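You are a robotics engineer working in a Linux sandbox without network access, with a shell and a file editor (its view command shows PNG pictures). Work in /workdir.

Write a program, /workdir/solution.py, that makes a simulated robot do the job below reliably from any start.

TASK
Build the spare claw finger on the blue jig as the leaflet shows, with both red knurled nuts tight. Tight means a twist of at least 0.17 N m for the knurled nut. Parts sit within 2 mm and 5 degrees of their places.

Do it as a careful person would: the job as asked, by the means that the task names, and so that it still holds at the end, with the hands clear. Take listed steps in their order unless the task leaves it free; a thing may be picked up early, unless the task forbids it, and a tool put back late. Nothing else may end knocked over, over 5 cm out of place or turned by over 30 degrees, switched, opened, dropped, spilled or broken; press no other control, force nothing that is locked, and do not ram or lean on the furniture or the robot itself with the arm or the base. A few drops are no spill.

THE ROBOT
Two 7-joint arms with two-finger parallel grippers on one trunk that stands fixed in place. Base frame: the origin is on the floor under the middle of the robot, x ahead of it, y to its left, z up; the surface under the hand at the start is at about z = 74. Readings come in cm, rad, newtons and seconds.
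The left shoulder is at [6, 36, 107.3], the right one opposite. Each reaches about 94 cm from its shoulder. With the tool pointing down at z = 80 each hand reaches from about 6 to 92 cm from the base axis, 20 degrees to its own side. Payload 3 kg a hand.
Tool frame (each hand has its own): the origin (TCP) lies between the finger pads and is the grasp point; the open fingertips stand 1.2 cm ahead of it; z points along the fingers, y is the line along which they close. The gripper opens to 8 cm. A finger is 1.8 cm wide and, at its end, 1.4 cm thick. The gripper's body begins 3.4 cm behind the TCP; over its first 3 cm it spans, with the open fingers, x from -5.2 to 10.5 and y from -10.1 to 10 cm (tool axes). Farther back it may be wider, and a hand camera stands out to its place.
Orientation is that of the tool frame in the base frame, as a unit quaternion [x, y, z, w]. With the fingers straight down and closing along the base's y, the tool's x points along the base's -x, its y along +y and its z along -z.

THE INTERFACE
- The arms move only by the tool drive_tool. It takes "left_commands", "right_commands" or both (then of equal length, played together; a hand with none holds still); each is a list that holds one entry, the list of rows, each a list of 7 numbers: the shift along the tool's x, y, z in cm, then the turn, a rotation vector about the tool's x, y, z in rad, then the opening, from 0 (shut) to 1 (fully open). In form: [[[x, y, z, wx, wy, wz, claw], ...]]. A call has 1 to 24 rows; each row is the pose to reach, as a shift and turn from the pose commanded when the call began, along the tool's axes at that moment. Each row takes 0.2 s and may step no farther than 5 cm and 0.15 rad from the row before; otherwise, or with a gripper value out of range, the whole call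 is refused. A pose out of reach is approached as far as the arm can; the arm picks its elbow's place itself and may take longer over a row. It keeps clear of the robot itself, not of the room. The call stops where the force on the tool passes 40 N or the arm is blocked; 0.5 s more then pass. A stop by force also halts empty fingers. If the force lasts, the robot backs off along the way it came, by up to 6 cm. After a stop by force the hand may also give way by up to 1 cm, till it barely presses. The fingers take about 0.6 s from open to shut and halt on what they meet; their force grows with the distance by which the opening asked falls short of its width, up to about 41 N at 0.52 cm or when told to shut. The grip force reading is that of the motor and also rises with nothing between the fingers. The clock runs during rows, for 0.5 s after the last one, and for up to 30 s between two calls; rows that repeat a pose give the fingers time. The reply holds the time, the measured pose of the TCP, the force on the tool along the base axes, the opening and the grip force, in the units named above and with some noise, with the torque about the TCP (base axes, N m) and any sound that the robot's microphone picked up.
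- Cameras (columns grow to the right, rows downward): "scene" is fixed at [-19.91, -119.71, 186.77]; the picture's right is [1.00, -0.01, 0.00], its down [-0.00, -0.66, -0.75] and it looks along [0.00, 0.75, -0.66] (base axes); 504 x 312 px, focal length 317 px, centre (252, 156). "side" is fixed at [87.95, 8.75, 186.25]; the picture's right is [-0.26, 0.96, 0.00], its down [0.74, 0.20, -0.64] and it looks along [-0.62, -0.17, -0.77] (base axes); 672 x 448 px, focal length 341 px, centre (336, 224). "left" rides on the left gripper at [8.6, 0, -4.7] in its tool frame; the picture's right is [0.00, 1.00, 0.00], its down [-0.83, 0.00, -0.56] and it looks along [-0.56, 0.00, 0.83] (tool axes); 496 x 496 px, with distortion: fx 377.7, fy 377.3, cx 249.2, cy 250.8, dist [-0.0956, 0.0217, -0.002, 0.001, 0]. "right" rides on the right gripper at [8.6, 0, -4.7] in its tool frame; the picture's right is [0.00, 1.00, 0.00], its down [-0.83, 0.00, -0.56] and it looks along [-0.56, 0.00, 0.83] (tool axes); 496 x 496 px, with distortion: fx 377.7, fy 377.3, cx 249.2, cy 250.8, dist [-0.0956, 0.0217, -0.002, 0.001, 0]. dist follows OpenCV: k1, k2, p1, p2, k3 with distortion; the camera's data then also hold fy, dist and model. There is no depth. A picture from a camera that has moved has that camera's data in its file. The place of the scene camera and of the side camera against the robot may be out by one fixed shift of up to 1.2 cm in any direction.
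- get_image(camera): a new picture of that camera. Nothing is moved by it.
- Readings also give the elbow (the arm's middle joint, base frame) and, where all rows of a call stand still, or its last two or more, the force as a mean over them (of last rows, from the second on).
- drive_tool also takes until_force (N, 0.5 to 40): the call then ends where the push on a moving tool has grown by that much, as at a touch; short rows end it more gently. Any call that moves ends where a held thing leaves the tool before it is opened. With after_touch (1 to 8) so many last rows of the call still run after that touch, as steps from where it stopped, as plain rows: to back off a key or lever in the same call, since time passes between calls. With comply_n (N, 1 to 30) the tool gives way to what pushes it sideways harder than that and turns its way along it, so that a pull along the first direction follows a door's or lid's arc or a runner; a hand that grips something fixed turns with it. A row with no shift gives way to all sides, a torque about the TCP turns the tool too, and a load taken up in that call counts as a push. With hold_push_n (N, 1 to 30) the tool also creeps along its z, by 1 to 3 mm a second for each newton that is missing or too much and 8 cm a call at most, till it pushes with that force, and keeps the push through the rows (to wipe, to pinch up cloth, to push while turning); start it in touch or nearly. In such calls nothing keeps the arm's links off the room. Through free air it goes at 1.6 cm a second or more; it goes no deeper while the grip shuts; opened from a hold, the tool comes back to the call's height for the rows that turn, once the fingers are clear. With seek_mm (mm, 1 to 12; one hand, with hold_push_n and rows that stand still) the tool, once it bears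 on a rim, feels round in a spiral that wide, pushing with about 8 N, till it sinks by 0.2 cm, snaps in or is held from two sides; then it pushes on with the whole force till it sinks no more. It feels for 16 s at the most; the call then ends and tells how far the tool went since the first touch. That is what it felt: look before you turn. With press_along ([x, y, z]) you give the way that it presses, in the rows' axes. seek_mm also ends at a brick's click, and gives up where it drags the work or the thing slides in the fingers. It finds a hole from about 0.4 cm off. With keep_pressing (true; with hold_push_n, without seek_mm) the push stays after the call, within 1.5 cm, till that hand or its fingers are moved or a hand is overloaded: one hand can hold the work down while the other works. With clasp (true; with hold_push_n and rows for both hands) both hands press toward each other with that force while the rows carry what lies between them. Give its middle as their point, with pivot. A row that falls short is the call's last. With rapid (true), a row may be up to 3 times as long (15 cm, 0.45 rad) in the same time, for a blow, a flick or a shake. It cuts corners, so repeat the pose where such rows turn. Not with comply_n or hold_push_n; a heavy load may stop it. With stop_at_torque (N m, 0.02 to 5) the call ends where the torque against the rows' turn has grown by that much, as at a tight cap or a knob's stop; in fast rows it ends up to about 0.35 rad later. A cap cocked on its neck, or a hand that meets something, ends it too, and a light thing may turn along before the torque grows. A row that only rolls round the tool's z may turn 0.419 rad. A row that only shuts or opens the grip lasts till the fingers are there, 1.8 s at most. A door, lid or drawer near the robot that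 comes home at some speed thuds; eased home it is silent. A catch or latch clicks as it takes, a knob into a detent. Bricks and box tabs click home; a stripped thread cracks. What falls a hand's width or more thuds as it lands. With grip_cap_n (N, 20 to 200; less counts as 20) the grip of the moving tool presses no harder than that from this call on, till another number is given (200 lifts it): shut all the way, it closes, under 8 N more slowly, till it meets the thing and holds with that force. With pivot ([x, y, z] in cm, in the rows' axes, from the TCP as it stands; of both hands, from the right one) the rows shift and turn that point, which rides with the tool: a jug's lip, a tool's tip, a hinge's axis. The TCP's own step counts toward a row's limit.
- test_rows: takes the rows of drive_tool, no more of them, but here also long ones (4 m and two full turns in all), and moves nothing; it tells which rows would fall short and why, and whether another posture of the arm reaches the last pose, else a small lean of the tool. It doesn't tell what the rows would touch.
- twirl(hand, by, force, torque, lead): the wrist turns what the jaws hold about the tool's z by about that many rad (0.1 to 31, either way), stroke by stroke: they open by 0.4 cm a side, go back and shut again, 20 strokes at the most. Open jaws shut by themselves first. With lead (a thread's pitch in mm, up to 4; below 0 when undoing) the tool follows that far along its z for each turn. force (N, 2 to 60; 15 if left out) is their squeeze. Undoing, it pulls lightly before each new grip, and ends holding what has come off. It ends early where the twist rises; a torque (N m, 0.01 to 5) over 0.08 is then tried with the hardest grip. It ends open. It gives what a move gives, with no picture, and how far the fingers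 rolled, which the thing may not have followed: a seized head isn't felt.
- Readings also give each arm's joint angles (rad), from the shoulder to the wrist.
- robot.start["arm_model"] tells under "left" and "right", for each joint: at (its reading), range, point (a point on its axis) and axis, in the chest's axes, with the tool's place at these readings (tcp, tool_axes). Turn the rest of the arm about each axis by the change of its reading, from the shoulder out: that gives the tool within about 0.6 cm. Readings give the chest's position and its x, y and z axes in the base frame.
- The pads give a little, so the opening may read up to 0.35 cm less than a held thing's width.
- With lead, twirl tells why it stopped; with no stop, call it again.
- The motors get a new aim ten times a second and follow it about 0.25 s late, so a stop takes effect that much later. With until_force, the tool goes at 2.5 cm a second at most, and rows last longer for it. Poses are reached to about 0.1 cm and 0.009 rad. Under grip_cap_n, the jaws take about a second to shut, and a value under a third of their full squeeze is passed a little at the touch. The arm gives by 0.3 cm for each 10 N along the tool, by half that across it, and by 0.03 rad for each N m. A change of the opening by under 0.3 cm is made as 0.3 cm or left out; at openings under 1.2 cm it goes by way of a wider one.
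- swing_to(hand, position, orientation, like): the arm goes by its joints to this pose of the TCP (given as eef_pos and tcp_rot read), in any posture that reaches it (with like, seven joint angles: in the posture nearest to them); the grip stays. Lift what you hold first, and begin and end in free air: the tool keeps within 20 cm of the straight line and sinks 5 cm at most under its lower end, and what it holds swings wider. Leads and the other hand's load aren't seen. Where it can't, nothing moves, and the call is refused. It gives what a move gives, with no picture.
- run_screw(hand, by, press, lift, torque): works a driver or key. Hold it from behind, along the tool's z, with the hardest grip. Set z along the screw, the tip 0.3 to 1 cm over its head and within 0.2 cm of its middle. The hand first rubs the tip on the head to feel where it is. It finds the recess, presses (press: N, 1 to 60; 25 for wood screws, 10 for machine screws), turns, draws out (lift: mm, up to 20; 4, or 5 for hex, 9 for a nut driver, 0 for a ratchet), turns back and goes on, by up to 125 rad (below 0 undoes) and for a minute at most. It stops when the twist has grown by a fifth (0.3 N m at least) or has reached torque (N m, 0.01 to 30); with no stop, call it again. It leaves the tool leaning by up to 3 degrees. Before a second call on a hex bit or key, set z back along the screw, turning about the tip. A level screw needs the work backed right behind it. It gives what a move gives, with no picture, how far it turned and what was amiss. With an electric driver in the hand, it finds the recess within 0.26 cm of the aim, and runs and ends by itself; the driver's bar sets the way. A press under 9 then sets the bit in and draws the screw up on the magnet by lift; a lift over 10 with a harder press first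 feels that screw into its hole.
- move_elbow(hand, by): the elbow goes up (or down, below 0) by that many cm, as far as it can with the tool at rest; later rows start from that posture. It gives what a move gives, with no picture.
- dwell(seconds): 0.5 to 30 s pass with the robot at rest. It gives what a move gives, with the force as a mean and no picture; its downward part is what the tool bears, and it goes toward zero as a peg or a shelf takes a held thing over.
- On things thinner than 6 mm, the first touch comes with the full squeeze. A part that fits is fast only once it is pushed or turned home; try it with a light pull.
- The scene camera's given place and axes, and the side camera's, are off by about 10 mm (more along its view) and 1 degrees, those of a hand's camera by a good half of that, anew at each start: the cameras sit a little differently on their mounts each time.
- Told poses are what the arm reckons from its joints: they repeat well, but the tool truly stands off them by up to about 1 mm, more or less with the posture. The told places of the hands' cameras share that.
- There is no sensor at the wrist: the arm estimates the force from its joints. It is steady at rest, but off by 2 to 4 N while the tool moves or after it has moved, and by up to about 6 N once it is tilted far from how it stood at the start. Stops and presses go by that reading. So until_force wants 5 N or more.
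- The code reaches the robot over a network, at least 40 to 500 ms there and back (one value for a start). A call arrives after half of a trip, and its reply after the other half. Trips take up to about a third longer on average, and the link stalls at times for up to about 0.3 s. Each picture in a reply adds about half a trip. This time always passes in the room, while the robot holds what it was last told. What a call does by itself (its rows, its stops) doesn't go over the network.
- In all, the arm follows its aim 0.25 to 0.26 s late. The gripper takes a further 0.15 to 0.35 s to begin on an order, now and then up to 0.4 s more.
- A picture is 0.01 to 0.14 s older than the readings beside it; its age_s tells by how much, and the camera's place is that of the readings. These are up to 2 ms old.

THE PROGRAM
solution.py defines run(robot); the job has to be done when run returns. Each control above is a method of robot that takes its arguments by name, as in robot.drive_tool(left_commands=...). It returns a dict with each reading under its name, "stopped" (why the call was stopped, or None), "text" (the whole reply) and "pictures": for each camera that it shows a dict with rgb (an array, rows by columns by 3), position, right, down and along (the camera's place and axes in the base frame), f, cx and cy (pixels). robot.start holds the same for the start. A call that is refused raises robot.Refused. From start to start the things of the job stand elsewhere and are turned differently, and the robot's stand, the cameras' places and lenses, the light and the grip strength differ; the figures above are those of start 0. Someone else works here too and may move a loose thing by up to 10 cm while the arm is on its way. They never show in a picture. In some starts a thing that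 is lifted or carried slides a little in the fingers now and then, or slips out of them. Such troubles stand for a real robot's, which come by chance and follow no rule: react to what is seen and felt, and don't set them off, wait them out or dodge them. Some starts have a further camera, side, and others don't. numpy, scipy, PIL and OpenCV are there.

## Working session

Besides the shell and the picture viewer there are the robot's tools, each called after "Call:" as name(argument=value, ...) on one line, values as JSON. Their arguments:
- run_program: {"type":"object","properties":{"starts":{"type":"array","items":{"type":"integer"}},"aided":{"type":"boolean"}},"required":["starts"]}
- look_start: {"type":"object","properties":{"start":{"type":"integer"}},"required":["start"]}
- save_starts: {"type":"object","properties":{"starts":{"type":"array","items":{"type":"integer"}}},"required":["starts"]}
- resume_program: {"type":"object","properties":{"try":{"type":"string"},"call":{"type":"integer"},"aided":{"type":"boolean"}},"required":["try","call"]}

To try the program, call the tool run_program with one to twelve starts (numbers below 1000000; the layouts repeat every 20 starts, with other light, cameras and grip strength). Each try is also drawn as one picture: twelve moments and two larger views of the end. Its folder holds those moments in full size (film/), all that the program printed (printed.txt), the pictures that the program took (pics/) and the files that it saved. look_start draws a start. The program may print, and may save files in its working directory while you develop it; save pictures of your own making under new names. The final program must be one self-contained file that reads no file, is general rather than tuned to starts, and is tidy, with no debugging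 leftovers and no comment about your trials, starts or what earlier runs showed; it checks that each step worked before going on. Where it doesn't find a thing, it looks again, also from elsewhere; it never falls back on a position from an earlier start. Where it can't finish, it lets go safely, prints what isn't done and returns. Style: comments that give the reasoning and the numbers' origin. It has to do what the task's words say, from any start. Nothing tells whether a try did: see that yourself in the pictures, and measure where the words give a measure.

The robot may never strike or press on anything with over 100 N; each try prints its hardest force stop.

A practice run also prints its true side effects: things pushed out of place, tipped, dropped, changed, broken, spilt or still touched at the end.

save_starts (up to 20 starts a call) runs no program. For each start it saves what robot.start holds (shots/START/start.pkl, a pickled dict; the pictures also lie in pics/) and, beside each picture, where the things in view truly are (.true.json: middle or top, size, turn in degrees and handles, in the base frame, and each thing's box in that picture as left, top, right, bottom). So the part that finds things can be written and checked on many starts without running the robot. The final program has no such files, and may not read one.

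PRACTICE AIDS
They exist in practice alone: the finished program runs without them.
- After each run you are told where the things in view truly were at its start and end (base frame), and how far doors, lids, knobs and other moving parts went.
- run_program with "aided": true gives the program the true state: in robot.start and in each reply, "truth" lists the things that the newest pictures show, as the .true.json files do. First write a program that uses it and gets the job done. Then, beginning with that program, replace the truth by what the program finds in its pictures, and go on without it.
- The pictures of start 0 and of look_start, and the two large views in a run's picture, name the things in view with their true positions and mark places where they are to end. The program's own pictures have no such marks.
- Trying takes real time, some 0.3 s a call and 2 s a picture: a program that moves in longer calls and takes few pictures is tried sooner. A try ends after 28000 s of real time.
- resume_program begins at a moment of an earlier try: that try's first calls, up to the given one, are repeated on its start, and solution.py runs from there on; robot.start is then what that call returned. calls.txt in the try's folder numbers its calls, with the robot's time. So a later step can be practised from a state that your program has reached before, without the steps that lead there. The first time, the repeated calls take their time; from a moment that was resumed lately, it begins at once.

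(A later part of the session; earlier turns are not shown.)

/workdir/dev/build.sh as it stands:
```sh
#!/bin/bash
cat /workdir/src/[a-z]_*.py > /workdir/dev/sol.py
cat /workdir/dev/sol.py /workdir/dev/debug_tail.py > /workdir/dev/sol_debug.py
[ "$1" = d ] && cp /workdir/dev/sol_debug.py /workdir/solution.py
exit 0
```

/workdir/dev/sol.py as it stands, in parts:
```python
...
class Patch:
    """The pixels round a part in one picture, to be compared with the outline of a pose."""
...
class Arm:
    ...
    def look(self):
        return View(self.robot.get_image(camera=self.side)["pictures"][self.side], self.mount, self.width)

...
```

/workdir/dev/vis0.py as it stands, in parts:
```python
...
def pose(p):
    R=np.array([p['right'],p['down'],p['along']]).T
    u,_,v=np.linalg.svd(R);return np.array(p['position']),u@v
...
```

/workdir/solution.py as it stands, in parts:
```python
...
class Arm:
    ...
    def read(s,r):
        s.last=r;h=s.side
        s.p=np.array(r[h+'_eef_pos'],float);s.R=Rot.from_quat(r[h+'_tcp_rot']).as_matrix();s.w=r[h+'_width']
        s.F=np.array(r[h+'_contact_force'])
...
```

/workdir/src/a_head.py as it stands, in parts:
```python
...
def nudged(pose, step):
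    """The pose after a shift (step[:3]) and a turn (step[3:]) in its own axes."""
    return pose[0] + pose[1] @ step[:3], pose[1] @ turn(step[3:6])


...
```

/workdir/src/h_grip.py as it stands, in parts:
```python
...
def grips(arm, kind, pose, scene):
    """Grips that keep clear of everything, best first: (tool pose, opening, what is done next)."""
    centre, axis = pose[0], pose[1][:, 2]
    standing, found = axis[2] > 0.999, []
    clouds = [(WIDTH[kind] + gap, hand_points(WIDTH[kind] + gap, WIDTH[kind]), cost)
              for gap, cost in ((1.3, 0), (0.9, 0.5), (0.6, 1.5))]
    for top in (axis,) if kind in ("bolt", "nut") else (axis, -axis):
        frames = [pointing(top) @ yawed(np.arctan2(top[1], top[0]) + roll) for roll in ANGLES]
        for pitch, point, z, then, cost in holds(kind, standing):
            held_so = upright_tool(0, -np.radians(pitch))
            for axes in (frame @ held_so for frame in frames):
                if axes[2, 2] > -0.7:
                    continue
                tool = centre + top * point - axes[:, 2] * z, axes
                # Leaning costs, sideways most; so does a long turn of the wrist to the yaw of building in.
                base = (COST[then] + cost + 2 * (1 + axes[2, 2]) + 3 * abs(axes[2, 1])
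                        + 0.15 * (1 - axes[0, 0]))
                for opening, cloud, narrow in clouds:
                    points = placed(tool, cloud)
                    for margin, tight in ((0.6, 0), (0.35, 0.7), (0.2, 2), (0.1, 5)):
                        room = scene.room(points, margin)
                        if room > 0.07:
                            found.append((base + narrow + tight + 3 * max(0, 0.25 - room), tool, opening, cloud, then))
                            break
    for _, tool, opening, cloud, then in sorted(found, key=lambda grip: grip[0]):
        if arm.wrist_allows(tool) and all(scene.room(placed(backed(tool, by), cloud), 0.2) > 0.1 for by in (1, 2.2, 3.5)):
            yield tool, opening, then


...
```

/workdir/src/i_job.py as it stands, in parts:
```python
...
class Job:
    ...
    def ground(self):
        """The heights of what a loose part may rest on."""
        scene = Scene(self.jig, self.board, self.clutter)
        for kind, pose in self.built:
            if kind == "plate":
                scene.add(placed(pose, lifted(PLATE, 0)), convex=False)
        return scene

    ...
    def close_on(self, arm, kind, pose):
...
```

```bash
cd /workdir; cat src/i_job.py
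```

```text
# ---------------------------------------------------------------------------
# The job
# ---------------------------------------------------------------------------
# The leaflet's steps: each part with its place over the jig's frame (a plate: its upper face).
STEPS = ([("bolt", (*socket, 4.0)) for socket in SOCKETS] + [("plate", (0, 0, 2.8))]
         + [("spacer", (*socket, 3.8)) for socket in SOCKETS]
         + [("roller", (*ROLLER_POST, 3.8)), ("bushing", (*BUSHING_POST, 3.8)), ("plate", (0, 0, 5.2))]
         + [("nut", (*socket, 5.95)) for socket in SOCKETS])
BOLT_TIP = 6.0
NUT_TRAVEL = 0.45  # from its first touch on the tip to the plate
PITCH = 0.1  # of the M6 thread
STROKE = 4.5  # of the wrist, which has 5.7 rad
PROOF = 0.22  # N m: the 0.17 asked for, and a reserve for the noise of the reading
PLATE_GRIP = np.array([1.26, -1.0, 0.25])  # on the plate's bar, near its centre of mass
# Where the small parts and the plates lie, from the jig.
PARTS_AREA, PLATES_AREA = np.array([-2.0, -26, 0]), np.array([-3.0, 27, 0])
SEATED = 0.2  # a part that has missed its hole stops at least 0.35 too high


class Job:
    def __init__(self, robot):
        self.robot = robot
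        self.left, self.right = Arm(robot, "left"), Arm(robot, "right")
        self.jig = self.board = self.clutter = None
        self.wide_views = []
        self.loose, self.plates = [], []  # where parts were seen last
        self.built = []  # (kind, pose) of the finished steps

    # -- what is where ------------------------------------------------------
    def scene(self, without=None):
        """The heights of all that is known, but for one loose part."""
        if self.jig is None:
            return None
        scene = Scene(self.jig, self.board, self.clutter)
        for part in self.built + self.loose:
            kind, pose = part
            if kind == "plate":
                scene.add(placed(pose, lifted(PLATE, 0)), convex=False)
            elif part is not without:
                for hull in part_hulls(kind):
                    scene.add(placed(pose, hull))
        return scene

    def ground(self):
        """The heights of what a loose part may rest on."""
        scene = Scene(self.jig, self.board, self.clutter)
        for kind, pose in self.built:
            if kind == "plate":
                scene.add(placed(pose, lifted(PLATE, 0)), convex=False)
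        return scene

    def park(self, arm):
        middle = self.jig[0][1] if self.jig else 0
        goal = np.array([42, middle + arm.sign * 40, TABLE + 24]), upright_tool(-arm.sign * np.pi / 2)
        if arm.off(goal)[0] > 2:
            arm.travel(goal, self.scene())

    def use(self, arm):
        """Get the other arm out of this one's way."""
        self.park(self.left if arm is self.right else self.right)
        return arm

    def views_from(self, arm, poses):
        """A picture from each of the poses that the arm can get to."""
        views, scene = [], self.scene()
        if arm.kind is None:
            arm.opening = 8.0
        for pose in poses:
            if arm.can_travel(pose, scene):
                arm.travel(pose, scene)
                views.append(arm.look())
        return views

    def note_clutter(self, views):
        self.wide_views += views
        self.clutter = find_clutter(self.wide_views, self.jig)

    def find_the_jig(self):
        arm = self.use(self.left)
        for y in (5, 30, -15):
            for view in self.views_from(arm, [viewpoint((58, y, TABLE), 0, 42, -0.15)]):
                self.jig = find_jig(view, np.array([58, y, TABLE]), 30, np.radians(np.arange(0, 360, 3)))
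                if self.jig:
                    return self.note_clutter([view])
        raise Setback("the jig is not to be seen")

    def calibrate(self, arm):
        """Measure the camera's mount and the jig from four sides, at different leans and distances."""
        self.use(arm)
        aims = ((0, 0, 25, (0, 0)), (50, 0, 22, (0, 0)), (-70, 0.35, 24, (0, 3)), (-130, 0, 22, (0, -3)))
        views = self.views_from(arm, [viewpoint(self.jig[0] + (*aside, 1), arm.sign * np.radians(yaw), distance, pitch)
                                      for yaw, pitch, distance, aside in aims])
        found = calibrate(views, self.jig)
        if found is None:
            raise Setback("the jig's edges could not be measured")
        arm.mount, arm.jig = found
        self.jig = arm.jig
        for view in self.wide_views[:1] * (arm is self.left) + views:
            view.pose = nudged(view.told, arm.mount)
        self.note_clutter(views)

    def survey(self, kind):
        """Look for all small parts that are still to be built in: round their board first, then further."""
        arm, self.loose = self.use(self.right), []
        for area in (PARTS_AREA, (-7, -3, 0), PARTS_AREA + (-8, -10, 0), PARTS_AREA + (6, -6, 0), (-5, 18, 0)):
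            middle = self.jig[0] + area
            views = self.views_from(arm, [viewpoint(middle, np.radians(yaw), distance, pitch) for yaw, distance, pitch
                                          in ((110, 31, -0.1), (50, 34, 0.45), (0, 32, 0.1), (-55, 32, 0.1))])
            if area is PARTS_AREA:
                self.note_clutter(views)
                self.board = find_board(views, middle) or self.board
            wanted = Counter(name for name, _ in STEPS[len(self.built):])
            wanted.subtract(name for name, _ in self.loose)
            self.loose += find_parts(views, wanted, middle, 22, self.ground(), self.built + self.loose)
            if any(name == kind for name, _ in self.loose):
                return
        raise Setback(f"no {kind} is to be seen")

    def close_views(self, centre, count=3):
        """Pictures of a spot from about 17 cm, slanting by 45 degrees and from different sides."""
        arm, scene = self.right, self.scene()
        arm.opening = 8.0

        def spot(yaw):
            axes = upright_tool(yaw)
            return arm.aloft((centre + 3.3 * axes[:, 0], axes))

        def allowed(pose):
            return arm.wrist_allows(pose) and scene.room(placed(pose, arm.points()), 0.6) > 0.3

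        now = arm.angles(arm.pose)[5]
        fans = [np.radians(last - 80 * np.arange(count)) for last in range(180, 20, -30)]
        fan = max(fans, key=lambda yaws: sum(allowed(spot(yaw)) for yaw in yaws))
        views = []
        for pose in filter(allowed, map(spot, fan if abs(fan[0] - now) < abs(fan[-1] - now) else fan[::-1])):
            arm.travel(pose, scene)
            views.append(arm.look())
        return views

    def locate(self, kind):
        """A loose part of this kind as it lies now, with its close views."""
        self.use(self.right)
        if not any(name == kind for name, _ in self.loose):
            self.survey(kind)
        # What has just been set down comes first; else what stands highest, as it would be in the way.
        part = max((part for part in self.loose if part[0] == kind),
                   key=lambda part: part[1][0][2] + 10 * (abs(part[1][0][1] - self.jig[0][1]) < 10))
        views = self.close_views(part[1][0])
        self.loose = [other for other in self.loose if other is not part]
        if self.board:
            share, board = fit_board(views, self.board, (5, 2))
            self.board = board if share > 0.35 else self.board
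        score, pose = refine_part(kind, views, part[1][0], self.ground())
        trace_log("locate", kind, score, pose)
        if score < ENOUGH[kind]:
            self.loose = []
            raise Setback(f"the {kind} is no longer where it was")
        self.loose.append((kind, pose))
        return self.loose[-1], views

    # -- taking and holding -------------------------------------------------
    def close_on(self, arm, kind, pose):
        arm.set_fingers(0, grip_cap_n=32)
        arm.kind, arm.held = kind, (local(arm.pose, pose[0]), arm.pose[1].T @ pose[1])
        self.check_hold(arm)
        if kind != "plate":
            # The pads have pushed the part to their middle and squared it.
            axis = arm.held[1][:, 2]
            square = turn(np.cross(axis, unit(axis * (1, 0, 1))))
            arm.held = arm.held[0] * (1, 0, 1), square @ arm.held[1]

    def check_hold(self, arm):
        """The pads give, so the opening reads up to 0.35 less than the part's width."""
        kind = arm.kind
        if not -0.4 < arm.width - WIDTH[kind] < 0.3:
            if arm.width < 0.15:
                arm.kind = arm.held = None
            self.loose, self.plates = ([], self.plates) if kind != "plate" else (self.loose, [])
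            raise Setback(f"the {arm.side} hand does not hold the {kind} (opening {arm.width:.2f} cm)")

    def pick(self, kind):
        """Take a loose part with the right hand. Returns what is to be done with it."""
        part, views = self.locate(kind)
        arm, pose = self.right, part[1]
        around, scene = self.scene(without=part), self.scene()
        for _, (tool, arm.opening, then) in zip(range(25), grips(arm, kind, pose, around)):
            if arm.can_travel(backed(tool, 3.5), scene, tool):
                break
        else:
            self.loose = []
            raise Setback(f"the fingers cannot get at the {kind}")
        trace_log("grip", then, arm.opening, tool)
        arm.travel(backed(tool, 3.5), scene)
        # A last look shows whether the part is still there, and is the most exact one.
        patches = [Patch(view, kind, pose[0], 2.6, self.ground(), 40) for view in views + [arm.look()]]
        swing = 1e-4 if pose[1][2, 2] > 0.999 else 0.1
        _, now = fit_outline(patches, pose, [0.2, 0.2, 0.2, swing, swing, 0.2], [0] * 4)
        trace_log("last look", agreement(patches[-1:], now), now[0] - pose[0])
        if agreement(patches[-1:], now) < 0.7 * ENOUGH[kind]:
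            self.loose = []
            raise Setback(f"the {kind} has been moved")
        tool = tool[0] + (now[0] - pose[0]) * (1, 1, 0), tool[1]
        arm.settle(backed(tool, 3.0))
        short = arm.feel(tool, 0.25)
        if short > 0.35:
            self.loose = []
            raise Setback(f"the fingers met something {short:.1f} cm before the {kind}")
        if short > 0.07 and arm.off(tool)[0] > abs(arm.pose[0][2] - tool[0][2]) + 0.04:
            arm.settle((np.r_[tool[0][:2], arm.pose[0][2]], tool[1]))
        trace_log("at grip", short, arm.pose[0] - tool[0])
        self.loose = [other for other in self.loose if other is not part]
        self.close_on(arm, kind, now)
        arm.go(raised(arm.pose, 1.5), stride=0.5)
        return then

    def inspect(self, arm, unsure=1.0):
        """Measure how the part sits in the fingers.

        One picture tells little about the distance from the camera, so that
        stays much as it was known at the grip.
        """
        self.check_hold(arm)
        view = arm.look()
        pose = placed(view.tool, arm.held[0]), view.tool[1] @ arm.held[1]
        if arm.kind == "plate":
            score, now = fit_plate([view], pose, (0.2, 0.4, 0.03, 0.03, 0.01, 0.02), (20, 10, 4, 2))
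        else:
            patch = Patch(view, arm.kind, pose[0], 2.9, None, 60)
            spread = np.array([0.015, 0.01, 0.05, 0.005, 0.015, 0.05]) * unsure
            score, now = fit_outline([patch], pose, spread, [0.15, 0.08, 0.04, 0, 0, 0], view.tool[1])
        held = local(view.tool, now[0]), view.tool[1].T @ now[1]
        trace_log("inspect", arm.kind, score, arm.held[0], held[0] - arm.held[0], np.degrees(turn_vector(held[1] @ arm.held[1].T)), view=view, held=arm.held)
        if score > 0.3:
            arm.held = held
        return view

    def open_spot(self):
        """A free spot on the table between the robot and the jig."""
        scene = self.scene()
        spots = self.jig[0] + lattice([-12, -15], [-2, 2, -6, 5], [0])
        return max(spots, key=lambda spot: (-round(float(scene.at(spot, 3.5)), 1), -round(float(scene.at(spot, 5.5)), 1)))

    def put_down(self, arm):
        """Set the held part on a free spot: upright if the hand can lean that far, else flat."""
        kind, spot, scene = arm.kind, self.open_spot(), self.scene()

        def lowered(yaw, lean):
            tool = tool_for(arm.held, spot, yaw, lean)
            return raised(tool, TABLE - placed(tool, placed(arm.held, corners_of(kind)))[:, 2].min())

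        def clear(tool):
            return scene.room(placed(tool, hand_points(arm.width + 1.2, arm.width)), 0.35) > 0.05

        leans = [*np.radians(np.arange(0, MAY_LEAN[kind] + 1, 5)), np.pi / 2, abs(pitch_of(arm.held))]
        for lean, yaw in product(leans, -arm.sign * np.radians([180, 135, 90, 45, 0])):
            tool = lowered(yaw, lean)
            if clear(tool) and arm.can_travel(arm.aloft(tool), scene, tool):
                break
        else:
            raise Setback(f"the {kind} cannot be set down")
        arm.travel(arm.aloft(tool), scene)
        self.inspect(arm, 3)
        tool = lowered(yaw, lean)
        arm.go(raised(tool, 1.0), stride=2)
        arm.feel(raised(tool, -0.5), 0.1)
        trace_log("put down", np.degrees([lean, yaw]), arm.pose[0] - tool[0])
        self.loose.append((kind, (placed(arm.pose, arm.held[0]), arm.pose[1] @ arm.held[1])))
        arm.let_go(1.2)
        arm.go(backed(arm.pose, 3), stride=1)

    def hand_over(self):
        """Pass the part to the left hand, which takes it by its top."""
        giver, taker, kind = self.right, self.left, self.right.kind
        giver.travel(giver.aloft(giver.pose), self.scene())
        self.inspect(giver, 3)
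        # Both hands lean alike. On a nut the fingers cross, since its knurl has room for no two pads in line.
        lean = max(pitch_of(giver.held) % (2 * np.pi), np.pi / 2) / 2
        giving = giver.aloft((np.array([45, 3, TABLE]), turn([lean, 0, 0]) @ upright_tool(np.pi / 2)), CRUISE + 1)
        scene = self.scene()
        giver.travel(giving, scene)
        giver.settle(giving)
        self.check_hold(giver)
        centre = placed(giver.pose, giver.held[0]) + taker.jig[0] - giver.jig[0]
        axes = turn([-lean, 0, 0]) @ upright_tool(0 if kind == "nut" else -np.pi / 2)
        # The taker's fingertips stay 3 mm from the giver's pads.
        reach = 0.95 if kind == "nut" else 1.2 + 0.9 + 0.3 - giver.held[0][0]
        taking = centre - axes[:, 2] * reach, axes
        taker.opening = WIDTH[kind] + 1.6
        taker.travel(backed(taking, 8), scene)
        taker.go(backed(taking, 2.5), stride=1.5)
        taker.settle(backed(taking, 2.5))
        short = taker.feel(taking, 0.2)
        trace_log("hand over", short, reach)
        try:
            if short > 0.4:
                raise Setback("the hands met while passing")
            self.close_on(taker, kind, (centre, giver.pose[1] @ giver.held[1]))
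        except Setback:
            taker.let_go(1.6)
            taker.go(backed(taker.pose, 8), stride=2)
            raise
        giver.let_go(1.6)
        giver.go(backed(giver.pose, 7), stride=1.5)
        self.park(giver)

    # -- building in --------------------------------------------------------
    def lower(self, arm, tool, free):
        """Bring the held part down to the pose `tool`; it may meet something from `free` above that on."""
        arm.go(raised(tool, free + 0.6), stride=1.5)
        arm.settle(raised(tool, free + 0.4))
        trace_log("over seat", arm.pose[0] - tool[0], np.degrees(arm.off(tool)[1]))
        for _ in range(3):
            arm.feel((np.r_[arm.pose[0][:2], tool[0][2] - 0.35], tool[1]))
            high = arm.pose[0][2] - tool[0][2]
            trace_log("touch", high)
            if high < SEATED:
                return True
            reply = arm.drive([np.zeros(6)] * 2, hold_push_n=8, seek_mm=3, press_along=list(-arm.pose[1][2]))
            trace_log("seek", arm.pose[0] - tool[0], reply["stopped"], [l for l in reply["text"].split("\n") if not l.startswith(("left_", "right_", "chest"))])
            self.check_hold(arm)
            now = arm.pose[0][2] - tool[0][2]
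            if now < SEATED:
                return True
            if now > high - 0.15:
                break
        return False

    def insert(self, kind, place):
        """Put the part in the right hand in its place."""
        arm, scene = self.right, self.scene()
        seat = placed(arm.jig, place) + UP * NUT_TRAVEL * (kind == "nut")

        def tool_at(yaw):
            tool = tool_for(arm.held, seat, yaw)
            if kind == "bolt":
                # The corners of the socket's hexagon lie along the jig's x.
                corner = arm.jig[1].T @ tool[1] @ arm.held[1][:, 0]
                tool = tool_for(arm.held, seat, yaw - wrapped(np.arctan2(corner[1], corner[0]), np.pi / 3))
            return tool

        # With the camera on the far side, the plain table is behind the part in the picture.
        # A nut starts with the wrist wound up for its first turn.
        yaws = [arm.middle_yaw(seat) + STROKE / 2] if kind == "nut" else np.radians([180, 150, 120, 90, 0, 30, -30, 60])
        for yaw in yaws:
            tool = tool_at(yaw)
            clear = scene.room(placed(tool, hand_points(arm.width + 0.9, arm.width)), 0.2) > 0
            if (clear or kind in ("spacer", "nut")) and arm.can_travel(arm.aloft(tool), scene, tool):
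                break
        else:
            raise Setback(f"the {kind} cannot be built in as it is held")
        for _ in range(2):
            arm.travel(arm.aloft(tool), scene)
            view = self.inspect(arm)
            trace_jig(view, arm, self)
            tool = tool_at(yaw)
            if self.lower(arm, tool, BOLT_TIP - place[2] + 1.0 if kind == "spacer" else 0.45):
                break
        else:
            raise Setback(f"the {kind} does not go in")
        if kind == "nut":
            self.tighten(arm, placed(arm.jig, place))
        else:
            arm.let_go(0.9)
        arm.go(raised(arm.pose, 3.5), stride=0.7)

    def tighten(self, arm, seat):
        """Run the held nut down its thread, stroke by stroke, and pull it tight. Ends with open fingers."""
        start = upright_tool(arm.middle_yaw(seat) + STROKE / 2)

        def roll(by, stride, **options):
            """Turn about the tool's z; returns whether that was stopped, and how far it went."""
            before, count = arm.angles(arm.pose)[5], int(abs(by) / stride) + 1
            reply = arm.drive([(0, 0, 0, 0, 0, by * i / count) for i in range(1, count + 1)], **options)
            trace_log("roll", by, before - arm.angles(arm.pose)[5], reply["stopped"], arm.pose[0] - seat, reply["right_contact_force"], reply["right_moment"], arm.width)
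            return bool(reply["stopped"]), before - arm.angles(arm.pose)[5]

        def grip_anew(turned):
            arm.set_fingers(WIDTH["nut"] + 0.9)
            roll(arm.angles(arm.pose)[5] - arm.angles((seat, start))[5], 0.41)
            arm.settle((seat + UP * (0.78 + max(0, NUT_TRAVEL - PITCH * turned / (2 * np.pi))), start))
            arm.set_fingers(0)
            self.check_hold(arm)

        turned = roll(STROKE, 0.25, hold_push_n=TOUCH)[1]
        for _ in range(16):
            grip_anew(turned)
            stopped, angle = roll(STROKE, 0.41, stop_at_torque=PROOF)
            turned += angle
            if stopped:
                # A fast stroke may be stopped by noise; a slow one from a fresh grip tells for sure.
                grip_anew(turned)
                stopped, angle = roll(1.0, 0.05, stop_at_torque=PROOF)
                turned += angle
                if stopped:
                    # That stop springs back a little. So turn on till the pads slip, and let go there.
                    roll(0.7, 0.1)
                    trace_log("tight after", turned)
                    return arm.let_go(0.9)
        arm.let_go(0.9)
        raise Setback("the nut does not get tight")

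    def build_part(self, kind, place):
        """One round for a small part. True once it sits in its place."""
        then = self.pick(kind)
        if then == PASS:
            self.hand_over()
            self.put_down(self.left)
        elif then != BUILD:
            self.put_down(self.right)
        if then != BUILD:
            return False
        self.insert(kind, place)
        seat = placed(self.right.jig, place), self.right.jig[1]
        self.loose.append((kind, seat))
        views = self.close_views(seat[0], 2)
        self.loose.pop()
        patches = [Patch(view, kind, seat[0], 2.6, None, 40) for view in views]
        score, pose = fit_outline(patches, seat, [0.1, 0.1, 0.1, 0.05, 0.05, 0.01], [0.1, 0.05, 0, 0, 0])
        trace_log("sits", kind, score, pose[0] - seat[0], np.degrees(pose[1][:2, 2]), views=views, seat=seat)
        return True

    def build_plate(self, _, place):
        """One round for a plate. True once it sits in its place."""
        arm = self.use(self.left)
        for area in (PLATES_AREA, (-5, 8, 0), PLATES_AREA + (-6, 12, 0)):
            if not self.plates:
                middle = self.jig[0] + area
                views = self.views_from(arm, [viewpoint(middle, np.radians(yaw), 32, pitch)
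                                              for yaw, pitch in ((0, 0.2), (-90, 0.4))])
                self.note_clutter(views)
                self.plates = [pose for pose in find_plates(views, middle, 22)
                               if all(np.linalg.norm(pose[0] - done[0]) > 1 for _, done in self.built)]
        if not self.plates:
            raise Setback("no plate is to be seen")
        pose, scene, views = self.plates.pop(), self.scene(), []
        arm.opening = WIDTH["plate"] + 1.8

        def tool_over(plate, yaw):
            tool = placed(plate, PLATE_GRIP), plate[1] @ upright_tool(yaw)
            return raised(tool, max(0, 0.12 - scene.room(placed(tool, hand_points(arm.opening)[len(BODY):]), 0.2)))

        yaw = next((yaw for yaw in (-np.pi / 2, np.pi / 2) if arm.wrist_allows(tool_over(pose, yaw))), -np.pi / 2)
        for above in (13, 4.5):
            arm.travel(raised(tool_over(pose, yaw), above), scene)
            views.append(arm.look())
            share, pose = fit_plate(views, pose, reaches=(20, 10, 4, 2))
            trace_log("plate", share, pose)
            if min(share, fit_plate(views[-1:], pose, reaches=(2,))[0]) < 0.4:
                self.plates = []
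                raise Setback("the plate has been moved")
        tool = tool_over(pose, yaw)
        arm.settle(raised(tool, 2.0))
        if arm.feel(tool, 0.25) > 0.7:
            self.plates = []
            raise Setback("the fingers met something beside the plate")
        self.close_on(arm, "plate", pose)
        arm.go(raised(arm.pose, 1.5), stride=0.5)

        seat = placed(arm.jig, place), arm.jig[1]

        def tool_at(plate):
            axes = plate[1] @ arm.held[1].T
            return plate[0] - axes @ arm.held[0], axes

        for _ in range(3):
            # Before the jig the plain table is behind the plate in the picture.
            arm.travel(arm.aloft(tool_at((placed(seat, (-10, 0, 0)), seat[1]))), scene)
            self.inspect(arm)
            arm.travel(arm.aloft(tool_at(seat)), scene)
            if self.lower(arm, tool_at(seat), BOLT_TIP + PLATE_THICK - place[2]):
                break
        else:
            raise Setback("the plate does not go over the bolts")
        arm.let_go(1.2)
        arm.go(raised(arm.pose, 3), stride=1)
        views = self.views_from(arm, [viewpoint(seat[0], np.radians(yaw), 21) for yaw in (-90, -20)])
        share, pose = fit_plate(views, seat, reaches=(8, 4, 2))
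        trace_log("sits", "plate", share, pose[0] - seat[0], np.degrees(turn_vector(pose[1] @ seat[1].T)), views=views, seat=seat)
        return True

    def put_plate_down(self, arm):
        tool = np.r_[self.open_spot()[:2], TABLE + 1.2], upright_tool(-np.pi / 2)
        arm.travel(raised(tool, 1.5), self.scene())
        arm.feel(raised(tool, -0.5))
        arm.let_go(1.2)
        arm.go(raised(arm.pose, 3), stride=1)
        self.plates = []

    # -- the whole ----------------------------------------------------------
    def recover(self):
        """Lift both hands clear and set down what they still hold."""
        for arm in (self.left, self.right):
            arm.follow([arm.aloft(arm.pose)], stride=1)
            if arm.kind and arm.width < 0.15:
                arm.kind = arm.held = None
            if arm.kind:
                self.use(arm)
                (self.put_plate_down if arm.kind == "plate" else self.put_down)(arm)

    def insist(self, step, *arguments, rounds=3):
        """Repeat a step till it does not return False, going on after setbacks."""
        for _ in range(rounds):
            try:
                self.recover()
                if step(*arguments) is not False:
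                    return
            except (Setback, self.robot.Refused) as why:
                print("Setback:", why)
        raise Setback("too many rounds")

    def run(self):
        try:
            self.insist(self.find_the_jig)
            self.insist(self.calibrate, self.left)
            self.insist(self.calibrate, self.right)
            for kind, place in STEPS:
                self.insist(self.build_plate if kind == "plate" else self.build_part, kind, place, rounds=10)
                self.built.append((kind, (placed(self.jig, place), self.jig[1])))
                print(f"Built in: {kind}.")
        except Setback:
            print("Not done:", ", ".join(kind for kind, _ in STEPS[len(self.built):]))
        with suppress(Setback):
            self.insist(lambda: [self.park(arm) for arm in (self.left, self.right)])


def run(robot):
    Job(robot).run()
```

```bash
cd /workdir; cat src/d_jig.py src/e_parts.py
```

```text
# ---------------------------------------------------------------------------
# Flat things: a search over the whole plane, then a fit to their edges
# ---------------------------------------------------------------------------
def from_above(views, name, middle, half, z, cell):
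    """The mean of a map over the views, on a level square at height z; rows run along x."""
    ticks = np.arange(-half, half + cell / 2, cell)
    grid = lifted(np.stack(np.meshgrid(ticks, ticks, indexing="ij"), -1) + middle[:2], z)
    total, count = 0, 1e-3
    for view in views:
        pixels = view.project(grid)
        seen = sample(view["clear"], pixels, 0) * (local(view.pose, grid)[..., 2] > 1)
        total, count = total + seen * sample(view[name], pixels), count + seen
    return (total / count).astype(np.float32), grid


def match(plan, grid, layers, yaws, count=1):
    """The best level poses of a pattern of (polygon, value) layers in a plan.

    Returns (score, pose) pairs; the score is 1 where the plan equals the pattern.
    """
    cell = grid[1, 0, 0] - grid[0, 0, 0]
    half = int(max(np.linalg.norm(polygon, axis=1).max() for polygon, _ in layers) / cell) + 2
    scores = []
    for yaw in yaws:
        pattern = np.zeros((2 * half + 1,) * 2, np.float32)
        for polygon, value in layers:
            corners = (polygon @ yawed(yaw)[:2, :2].T / cell + half)[:, ::-1]
            cv2.fillPoly(pattern, [(corners * 16).round().astype(np.int32)], value, shift=4)
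        scores.append(cv2.filter2D(plan, -1, pattern / (pattern ** 2).sum(), borderType=cv2.BORDER_CONSTANT))
    scores, found = np.array(scores), []
    for _ in range(count):
        k, i, j = np.unravel_index(scores.argmax(), scores.shape)
        found.append((float(scores[k, i, j]), (grid[i, j].copy(), yawed(yaws[k]))))
        scores[:, np.linalg.norm(grid - grid[i, j], axis=-1) < 3.5] = -1
    return found


def find_jig(view, middle, half, yaws):
    """The jig's rough pose from one picture, or None."""
    plan, grid = from_above([view], "jig", middle, half, TABLE + JIG_TOP, 0.4)
    score, (at, axes) = match(plan, grid, [(JIG_BLUE, 1), (JIG_YELLOW, -1)], yaws)[0]
    return (at - UP * JIG_TOP, axes) if score > 0.5 else None


def jig_edges(view, jig, reach, covered=False):
    """The jig's edges in a picture: (points in the jig's frame, pixels, normals in the picture).

    Of the blue slab only the upper edges that face away are sharp outlines.
    `covered` leaves out the yellow outline, for when a plate lies over it.
    """
    eye = local(jig, view.pose[0])
    points, normals = rim(JIG_BLUE, JIG_TOP - 0.06)
    away = ((eye - points) * normals).sum(1) < -0.5
    outlines = [("blue", points[away], normals[away])]
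    if not covered:
        points, normals = rim(JIG_YELLOW, JIG_TOP + 0.06)
        free = np.ones(len(points), bool)
        for height in np.linspace(0, POST_TOP - JIG_TOP, 5):
            passing = points + (eye - points) * height / (eye[2] - JIG_TOP)
            for post in (*SOCKETS, ROLLER_POST, BUSHING_POST):
                free &= np.linalg.norm(passing[:, :2] - post, axis=1) > 1.2
        outlines.append(("yellow", points[free], normals[free]))
    found = []
    for name, points, normals in outlines:
        ok, pixels, across = trace(view, name, placed(jig, points), normals @ jig[1].T, reach, 8)
        found.append((points[ok], pixels[ok], across[ok]))
    return [np.concatenate(column) for column in zip(*found)]


def edge_gaps(view, camera, thing, edges):
    points, pixels, across = edges
    return ((view.project(placed(thing, points), camera) - pixels) * across).sum(1)


def solve(gaps, spread, scales, start=0):
    """The step that closes the gaps best, each of its numbers held to its expected spread.

    One Gauss-Newton round is made for each of `scales`; gaps far above it barely count.
    """
    spread = np.asarray(spread, float)
    x, one = start / spread, np.eye(len(spread))
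    for scale in scales:
        gap = gaps(x * spread)
        slope = np.stack([(gaps((x + 0.004 * e) * spread) - gap) / 0.004 for e in one])
        weighted = slope / (scale ** 2 + gap ** 2)
        x -= np.linalg.solve(weighted @ slope.T + one, weighted @ gap + x)
    return x * spread


def calibrate(views, jig):
    """The true mount of a hand camera and the jig's pose, from pictures of the jig.

    Each picture is first fitted alone. The mount and the jig then have to
    explain all fits, each up to the arm's own error of 0.5 mm and 1.5 mrad.
    """
    fits = []
    for view in views:
        seen = find_jig(view, jig[0], 14, [turn_vector(jig[1])[2] + d for d in (-0.04, 0, 0.04)])
        if seen is None:
            continue
        for reach in (14, 8, 4, 2):
            edges = jig_edges(view, seen, reach)
            seen = nudged(seen, solve(lambda x: edge_gaps(view, view.pose, nudged(seen, x), edges),
                                      [1, 1, 1, 0.02, 0.02, 0.02], [reach / 2, reach / 6]))
        if np.sum(abs(edge_gaps(view, view.pose, seen, edges)) < 0.7) > 80:
            fits.append((view, seen, edges))
    if len(fits) < 3:
        return None

    def gaps(x):
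        thing = nudged(jig, x[6:12])
        return np.concatenate([edge_gaps(view, nudged(nudged(view.told, x[:6]), own), thing, edges)
                               for (view, _, edges), own in zip(fits, x[12:].reshape(-1, 6))])

    spread = np.r_[0.5, 0.5, 0.8, [0.006] * 3, 2, 2, 0.03, 0.0005, 0.0005, 0.05,
                   ([0.02] * 3 + [0.0007] * 3) * len(fits)]
    x = solve(gaps, spread, [20, 5, 1, 0.4, 0.4])
    return x[:6], nudged(jig, x[6:12])


def fit_edges(views, name, outline, pose, spread, reaches):
    """(share of the visible outline that is met, pose) of a flat thing with this rim."""
    points, normals = outline
    for reach in reaches:
        edges = []
        for view in views:
            ok, pixels, across = trace(view, name, placed(pose, points), normals @ pose[1].T, reach, 12)
            edges.append((points[ok], pixels[ok], across[ok]))

        def gaps(x):
            return np.concatenate([edge_gaps(view, view.pose, nudged(pose, x), found)
                                   for view, found in zip(views, edges)])

        step = solve(gaps, spread, [reach / 2, reach / 5])
        met, pose = np.sum(abs(gaps(step)) < 1), nudged(pose, step)
    return met / (sum(sample(view["clear"], view.project(placed(pose, points)), 0).sum() for view in views) + 10), pose


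def fit_board(views, pose, reaches):
    """The edges of the pale blocks are the board's sharpest."""
    outline = [np.concatenate(column) for column in zip(*(rim(block, BLOCK_TOP) for block in BLOCKS))]
    return fit_edges(views, "light", outline, pose, [0.5, 0.5, 1e-4, 1e-5, 1e-5, 0.05], reaches)


def find_board(views, middle):
    """The pose of the small parts' board, or None."""
    plan, grid = from_above(views, "brown", middle, 26, TABLE + BLOCK_TOP, 0.4)
    layers = [(BOARD * 1.17, -1), (BOARD, 1)] + [(block, -1) for block in BLOCKS]
    _, (at, axes) = match(plan, grid, layers, np.radians(np.arange(0, 360, 3)))[0]
    share, pose = fit_board(views, (at - UP * BLOCK_TOP, axes), (8, 4, 2))
    return pose if share > 0.35 else None


def fit_plate(views, pose, spread=(1, 1, 1, 0.05, 0.05, 0.1), reaches=(12, 6, 3, 2)):
    return fit_edges(views, "plate", rim(PLATE, -0.04), pose, spread, reaches)


def find_plates(views, middle, half):
    """The poses of the plates near `middle`: on their rails, on a board or on the table."""
    found = []
    for z in (TABLE + 2.5, TABLE + 1):
        plan, grid = from_above(views, "plate", middle, half, z, 0.3)
        # What is grey all round the outline, such as the leaflet, scores nothing.
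        layers = [(box(-4.5, 3.5, -10, 11), -0.4), (PLATE, 1)]
        for score, pose in match(plan, grid, layers, np.radians(np.arange(0, 360, 4)), 3):
            if score > 15:
                share, pose = fit_plate(views, pose)
                if share > 0.45 and all(np.linalg.norm(pose[0] - other[0]) > 1 for other in found):
                    found.append(pose)
    return found


# ---------------------------------------------------------------------------
# Small parts: stacks of cylinders, fitted to their outlines in several pictures
# ---------------------------------------------------------------------------
# Each piece is (from, to, radius) along the part's z, which points up once it is built in.
PIECES = {
    "bolt": [(-1.6, 1.95, 0.3), (-2.0, -1.6, 0.577)],
    "spacer": [(-1.0, 1.0, 0.61)],
    "roller": [(-1.0, 1.0, 1.1), (-1.35, 1.35, 0.3)],
    "bushing": [(-1.0, 1.0, 0.8), (-1.35, 1.35, 0.5)],
    "nut": [(-0.22, 0.73, 1.12), (-0.73, -0.22, 0.66)],
}
ANGLES = np.arange(24) * np.pi / 12
CIRCLE = np.stack([np.cos(ANGLES), np.sin(ANGLES)], 1)
HEXAGON = CIRCLE * (np.cos(np.pi / 6) / np.cos(ANGLES % (np.pi / 3) - np.pi / 6))[:, None]


def hull_points(low, high, radius, section=CIRCLE):
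    return np.concatenate([lifted(section * radius, low), lifted(section * radius, high)])


def part_hulls(kind):
    return [hull_points(*piece, HEXAGON if kind == "bolt" and i else CIRCLE)
            for i, piece in enumerate(PIECES[kind])]


def coloured_hulls(kind):
    """The convex pieces that show the part's colour, then the spots on its two ends that do not."""
    hulls = part_hulls(kind)
    if kind == "roller":
        return np.array([hulls[0], hull_points(-1.35, -1.0, 0.27), hull_points(1.0, 1.35, 0.27)]), 1
    if kind in ("nut", "bushing"):
        end = max(piece[1] for piece in PIECES[kind])
        return np.array(hulls + [hull_points(z, z, 0.3) for z in (-end, end)]), 2
    return np.array(hulls), len(hulls)


class Patch:
    """The pixels round a part in one picture, to be compared with the outline of a pose."""

    def __init__(self, view, kind, centre, reach, scene, samples=26):
        self.view, (self.hulls, self.solid) = view, coloured_hulls(kind)
        scale = view.focal[0] / max(local(view.pose, centre)[2], 3)
        self.step = max(1.0, reach * scale / samples)
        ticks = np.arange(-reach * scale, reach * scale, self.step)
        offsets = np.stack(np.meshgrid(ticks, ticks), -1).reshape(-1, 2)
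        pixels = view.project(centre) + offsets[np.linalg.norm(offsets, axis=1) < reach * scale]
        pixels = pixels[(sample(view["clear"], pixels, 0) > 0.99) & ~np.isnan(sample(view[kind], pixels))]
        if scene and len(pixels):
            pixels = pixels[(sample(view[kind], pixels) > 0.5) | ~scene.hides(view, pixels, centre)]
        self.seen = sample(view[kind], pixels)
        self.extent = (pixels @ CIRCLE.T).T.astype(np.float32)
        self.scale = scale
        # Metal mirrors the wood in places, so colour that is missing inside its outline counts less.
        self.shown = {"bolt": 0.45, "bushing": 0.7}.get(kind, 1)

    def distance(self, pose):
        """How far, in pixels, each pixel lies outside the coloured part at this pose."""
        support = (self.view.project(placed(pose, self.hulls)) @ CIRCLE.T).max(1).astype(np.float32)
        outside = (self.extent - support[:self.solid, :, None]).max(1).min(0)
        if len(support) > self.solid:
            facing = local(pose, self.view.pose[0])[2]
            if abs(facing) > 1.5:
                spot = support[self.solid + int(facing > 0)]
                outside = np.maximum(outside, -(self.extent - spot[:, None]).max(0))
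        return outside

    def drawn(self, pose, blur=0, swell=0):
        soft = max(blur * self.scale, 0.7 * self.step, 0.8)
        return 0.5 - 0.5 * np.tanh((self.distance(pose) - np.tanh(swell)) / soft)

    def gaps(self, pose, blur, swell):
        gaps = self.drawn(pose, blur, swell) - self.seen
        return np.where(gaps > 0, self.shown * gaps, gaps)


def agreement(patches, pose, swell=0):
    """Overlap of drawn and seen outlines over their union, counted to 8 mm round the part."""
    both = either = 0
    for patch in patches:
        near = patch.distance(pose) < 0.8 * patch.scale
        drawn, seen = patch.drawn(pose, 0, swell)[near], patch.seen[near]
        both, either = both + np.minimum(drawn, seen).sum(), either + np.maximum(drawn, seen).sum()
    return float(both / (either + 20))


def shifted(pose, step, frame):
    """The pose after a shift and a turn that are given in the axes `frame`."""
    return pose[0] + frame @ step[:3], turn(frame @ step[3:6]) @ pose[1]


def fit_outline(patches, pose, spread, blurs, frame=np.eye(3)):
    """(agreement, pose) for the pose near the given one that suits the patches best.

    Coarse blurs come first. A blurred camera swells or shrinks all outlines by
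    up to a pixel; that is fitted too, or it would be taken for a tilt.
    """
    x, spread = np.zeros(7), np.r_[spread, 0.1]
    for blur in blurs:
        def gaps(x):
            moved = shifted(pose, x, frame)
            return np.concatenate([patch.gaps(moved, blur, x[6]) for patch in patches])

        x = solve(gaps, spread, [0.8], x)
    return agreement(patches, shifted(pose, x, frame), x[6]), shifted(pose, x, frame)


def pointing(axis):
    """A rotation whose z is the axis: the shortest swing from straight up."""
    swing = np.cross(UP, axis)
    size = np.linalg.norm(swing)
    return turn((swing / size if size > 1e-6 else np.array([1.0, 0, 0])) * np.arctan2(size, axis[2]))


def first_axes(kind):
    """Directions to start a fit from. Only bolts and nuts have two different ends."""
    leaning = [np.r_[np.sin(0.8) * d, np.cos(0.8)] for d in CIRCLE[::6]]
    lying = [np.r_[d, 0] for d in CIRCLE[::3]]
    if kind == "bolt":
        return [UP] + lying
    return [UP] + leaning + (lying[::2] + [-UP] if kind == "nut" else lying[:4])


def fit_part(kind, views, centre, scene):
    """(score, pose) of the part near `centre`: the agreement, less where it could not rest so."""
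    corners = np.concatenate(part_hulls(kind))
    size = np.linalg.norm(corners, axis=1).max()

    def ranked(patches, poses, blurs):
        fits = [fit_outline(patches, pose, [0.7, 0.7, 0.7, 0.4, 0.4, 0.4], blurs) for pose in poses]
        return sorted(((score * scene.bears(placed(pose, corners)), pose) for score, pose in fits),
                      key=lambda found: -found[0])

    rough = ranked([Patch(view, kind, centre, size + 1.3, scene, 14) for view in views],
                   [(centre, pointing(axis)) for axis in first_axes(kind)], [0.25, 0.15, 0.08, 0.05])
    if rough[0][0] < 0.2:
        return rough[0]
    return ranked([Patch(view, kind, rough[0][1][0], size + 0.9, scene) for view in views],
                  [pose for _, pose in rough[:3]], [0.05, 0, 0, 0])[0]


def refine_part(kind, views, centre, scene):
    """As fit_part, for close views. What leans by under 10 degrees stands upright, since it would not stay so."""
    score, pose = fit_part(kind, views, centre, scene)
    if pose[1][2, 2] > np.cos(np.radians(10)):
        patches = [Patch(view, kind, pose[0], 2.6, scene, 45) for view in views]
        spins = (0, 0.35, 0.7) if kind == "bolt" else (0,)
        pose = max((fit_outline(patches, (pose[0], yawed(spin)), [0.3, 0.3, 0.3, 1e-4, 1e-4, 0.4], [0] * 5)
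                    for spin in spins), key=lambda found: found[0])[1]
    return score, pose
```

```bash
cd /workdir; cat src/f_scene.py; cd dev; ./build.sh d; python -c "import ast;ast.parse(open('/workdir/solution.py').read())"; python -m pyflakes /workdir/solution.py 2>&1 | head
```

```text
# ---------------------------------------------------------------------------
# The table as a map of heights
# ---------------------------------------------------------------------------
class Scene:
    """How high things stand round the jig, in cells of 1 mm."""
    CELL = 0.1

    def __init__(self, jig, board=None, clutter=None):
        self.corner = jig[0][:2] - (40, 60)
        self.height = np.full((800, 1200), TABLE, np.float32)
        if clutter is not None:
            self.height += clutter
        self.add(placed(jig, lifted(JIG_BLUE, JIG_TOP + 0.06)))
        for post, radius in zip((*SOCKETS, ROLLER_POST, BUSHING_POST), (1.0, 1.0, 0.8, 0.8)):
            self.add(placed(jig, lifted(post + radius * CIRCLE, POST_TOP)))
        if board is not None:
            self.add(placed(board, lifted(BOARD, BOARD_TOP)))
            for block in BLOCKS:
                self.add(placed(board, lifted(block, BLOCK_TOP)))
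            for peg in PEGS:
                self.add(placed(board, lifted(peg + 0.3 * CIRCLE, PEG_TOP)))

    def add(self, points, convex=True):
        """Raise the map under these points, to the highest of them."""
        cells = ((points[:, :2] - self.corner) / self.CELL)[:, ::-1].round().astype(np.int32)
        under = np.zeros(self.height.shape, np.uint8)
        cv2.fillPoly(under, [cv2.convexHull(cells) if convex else cells], 1)
        np.maximum(self.height, points[:, 2].max(), out=self.height, where=under > 0)
        self.grown = {}

    def at(self, points, margin=0.0):
        """The greatest height within `margin` of each point; the least, for a margin below 0."""
        if margin not in self.grown:
            size = 2 * round(abs(margin) / self.CELL) + 1
            disc = cv2.getStructuringElement(cv2.MORPH_ELLIPSE if size < 20 else cv2.MORPH_RECT, (size, size))
            self.grown[margin] = (cv2.dilate if margin > 0 else cv2.erode)(self.height, disc)
        cells = np.clip(((points[..., :2] - self.corner) / self.CELL + 0.5).astype(int), 0,
                        np.array(self.height.shape) - 1)
        return self.grown[margin][cells[..., 0], cells[..., 1]]

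    def room(self, points, margin):
        """How far the points could sink before one comes within `margin` of something's side or top."""
        return (points[..., 2] - self.at(points, margin)).min(-1)

    def bears(self, corners):
        """1 if a part with these corners rests on something, less if it is sunk in it, afloat or in the clutter."""
        misfit = max(-self.room(corners, -0.3), self.room(corners, 0.3), 0.2) - 0.2
        return float(self.at(corners.mean(0), 3.0) < TABLE + 9) / (1 + (misfit / 0.7) ** 2)

    def hides(self, view, pixels, centre):
        """Which of these pixels show something that stands before a part at `centre`."""
        hidden, eye, rays = np.zeros(len(pixels), bool), view.pose[0], view.rays(pixels)
        for z in self.at(centre) + np.arange(0.2, 2.6, 0.35):
            points = eye + rays * ((z - eye[2]) / np.minimum(rays[:, 2:], -0.02))
            hidden |= (self.at(points) > z) & ((points - centre)[:, :2] @ (eye - centre)[:2] > 0)
        return hidden


def find_clutter(views, jig):
    """Heights for what stands behind the work, such as the leaflet.

    That is whatever is over 4 cm wide and is not wood in any picture. Only its
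    foot is seen for sure, so it is taken to rise steeply from there.
    """
    plan, grid = from_above(views, "foreign", jig[0], 60, TABLE, 0.5)
    behind = (grid[..., 0] > jig[0][0] + 7) & (abs(grid[..., 1] - jig[0][1]) < 45)
    foot = cv2.morphologyEx(np.uint8((plan > 0.8) & behind), cv2.MORPH_CLOSE, np.ones((3, 3)))
    foot = cv2.morphologyEx(foot, cv2.MORPH_OPEN, cv2.getStructuringElement(cv2.MORPH_ELLIPSE, (9, 9)))
    # Behind its foot it hides the table, so it may go on there.
    foot = cv2.dilate(np.maximum.accumulate(foot, 0), np.ones((3, 3)))
    rise = np.minimum(foot * 1.0 + 1.5 * cv2.distanceTransform(foot, cv2.DIST_L2, 3), 30)
    return cv2.resize(rise[40:200, :240].astype(np.float32), (1200, 800))


def likely_places(views, kind, middle, half, top, scene):
    """Places, best first, at which all pictures show a small spot of the part's colour."""
    ticks = np.arange(-half, half, 0.35)
    grid = np.stack(np.meshgrid(ticks + middle[0], ticks + middle[1], np.arange(TABLE + 0.5, top, 0.6),
                                indexing="ij"), -1).reshape(len(ticks), -1, 3)
    total, count = 0, 0
    for view in views:
        scale = view.focal[0] / np.linalg.norm(view.on_plane([view.centre], TABLE)[0] - view.pose[0])
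        colour = np.nan_to_num(view[kind]) * view["clear"]
        spots = cv2.GaussianBlur(colour, (0, 0), 0.5 * scale) - 1.5 * cv2.GaussianBlur(colour, (0, 0), 1.8 * scale)
        pixels = view.project(grid)
        seen = sample(view["clear"], pixels, 0)
        total, count = total + seen * np.sqrt(np.clip(sample(spots, pixels), 0, 0.3)), count + seen
    score = total / (count + 0.5) * (count > 1.5) * (grid[..., 2] > scene.at(grid) + 0.1)
    score *= scene.at(grid, 3.0) < TABLE + 9
    strong = score > 0.14
    grid, score = grid[strong], score[strong]
    while len(score) and score.max() > 0:
        best = grid[score.argmax()]
        yield best
        score[np.linalg.norm((grid - best) * (1, 1, 0.3), axis=1) < 1.6] = 0


# The least agreement that counts as a find. Steel mirrors the wood, so a bolt shows only in part.
ENOUGH = {"nut": 0.6, "roller": 0.6, "bushing": 0.55, "spacer": 0.55, "bolt": 0.4}


def find_parts(views, wanted, middle, half, scene, known=()):
    """Up to wanted[kind] loose parts of each kind, as (kind, pose), none of them where a `known` one is.

    The clearest colours come first, since a roller may also pass for a bushing.
    """
    parts = list(known)

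    def free(centre):
        return all(np.linalg.norm(centre - pose[0]) > 1.1 for _, pose in parts)

    for kind in filter(wanted.get, ENOUGH):
        places, fits = filter(free, likely_places(views, kind, middle, half, TABLE + 4.2, scene)), []
        for _, centre in zip(range(2 * wanted[kind] + 4), places):
            if all(np.linalg.norm(centre - pose[0]) > 1.8 or score < ENOUGH[kind] for score, pose in fits):
                fits.append(fit_part(kind, views, centre, scene))
            if sum(score > ENOUGH[kind] + 0.2 for score, _ in fits) >= wanted[kind]:
                break
        most = len(parts) + wanted[kind]
        for score, pose in sorted(fits, key=lambda found: -found[0]):
            if score > ENOUGH[kind] and free(pose[0]) and len(parts) < most:
                parts.append((kind, pose))
    return parts[len(known):]
python3.13: No module named pyflakes
```

```bash
cd /workdir; python - <<'E'
import re
p='src/h_grip.py'; s=open(p).read()
s=s.replace('''best first: (tool pose, opening, what is done next)."""''','''best first: (tool pose, opening, the part's top, what is done next)."""''')
s=s.replace("tool, opening, cloud, then))","tool, opening, cloud, top, then))")
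s=s.replace("for _, tool, opening, cloud, then in sorted","for _, tool, opening, cloud, top, then in sorted")
s=s.replace("yield tool, opening, then","yield tool, opening, top, then")
open(p,'w').write(s)
p='src/i_job.py'; s=open(p).read()
s=s.replace("(tool, arm.opening, then) in zip","(tool, arm.opening, top, then) in zip")
s=s.replace('''        patches = [Patch(view, kind, pose[0], 2.6, self.ground(), 40) for view in views + [arm.look()]]
''','''        ground = self.ground()
        patches = [Patch(view, kind, pose[0], 2.6, ground, 40) for view in views + [arm.look()]]
''')
s=s.replace('''        self.close_on(arm, kind, now)
''','''        self.close_on(arm, kind, now if top @ now[1][:, 2] > 0 else nudged(now, np.array([0, 0, 0, np.pi, 0, 0])))
''')
open(p,'w').write(s)
E
grep -n "opening, then\|top, then" src/*.py dev/tgrip.py; cd dev; ./build.sh d
```

```text
src/h_grip.py:74:                            found.append((base + narrow + tight + 3 * max(0, 0.25 - room), tool, opening, cloud, top, then))
src/h_grip.py:76:    for _, tool, opening, cloud, top, then in sorted(found, key=lambda grip: grip[0]):
src/h_grip.py:78:            yield tool, opening, top, then
src/i_job.py:188:        for _, (tool, arm.opening, top, then) in zip(range(25), grips(arm, kind, pose, around)):
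```

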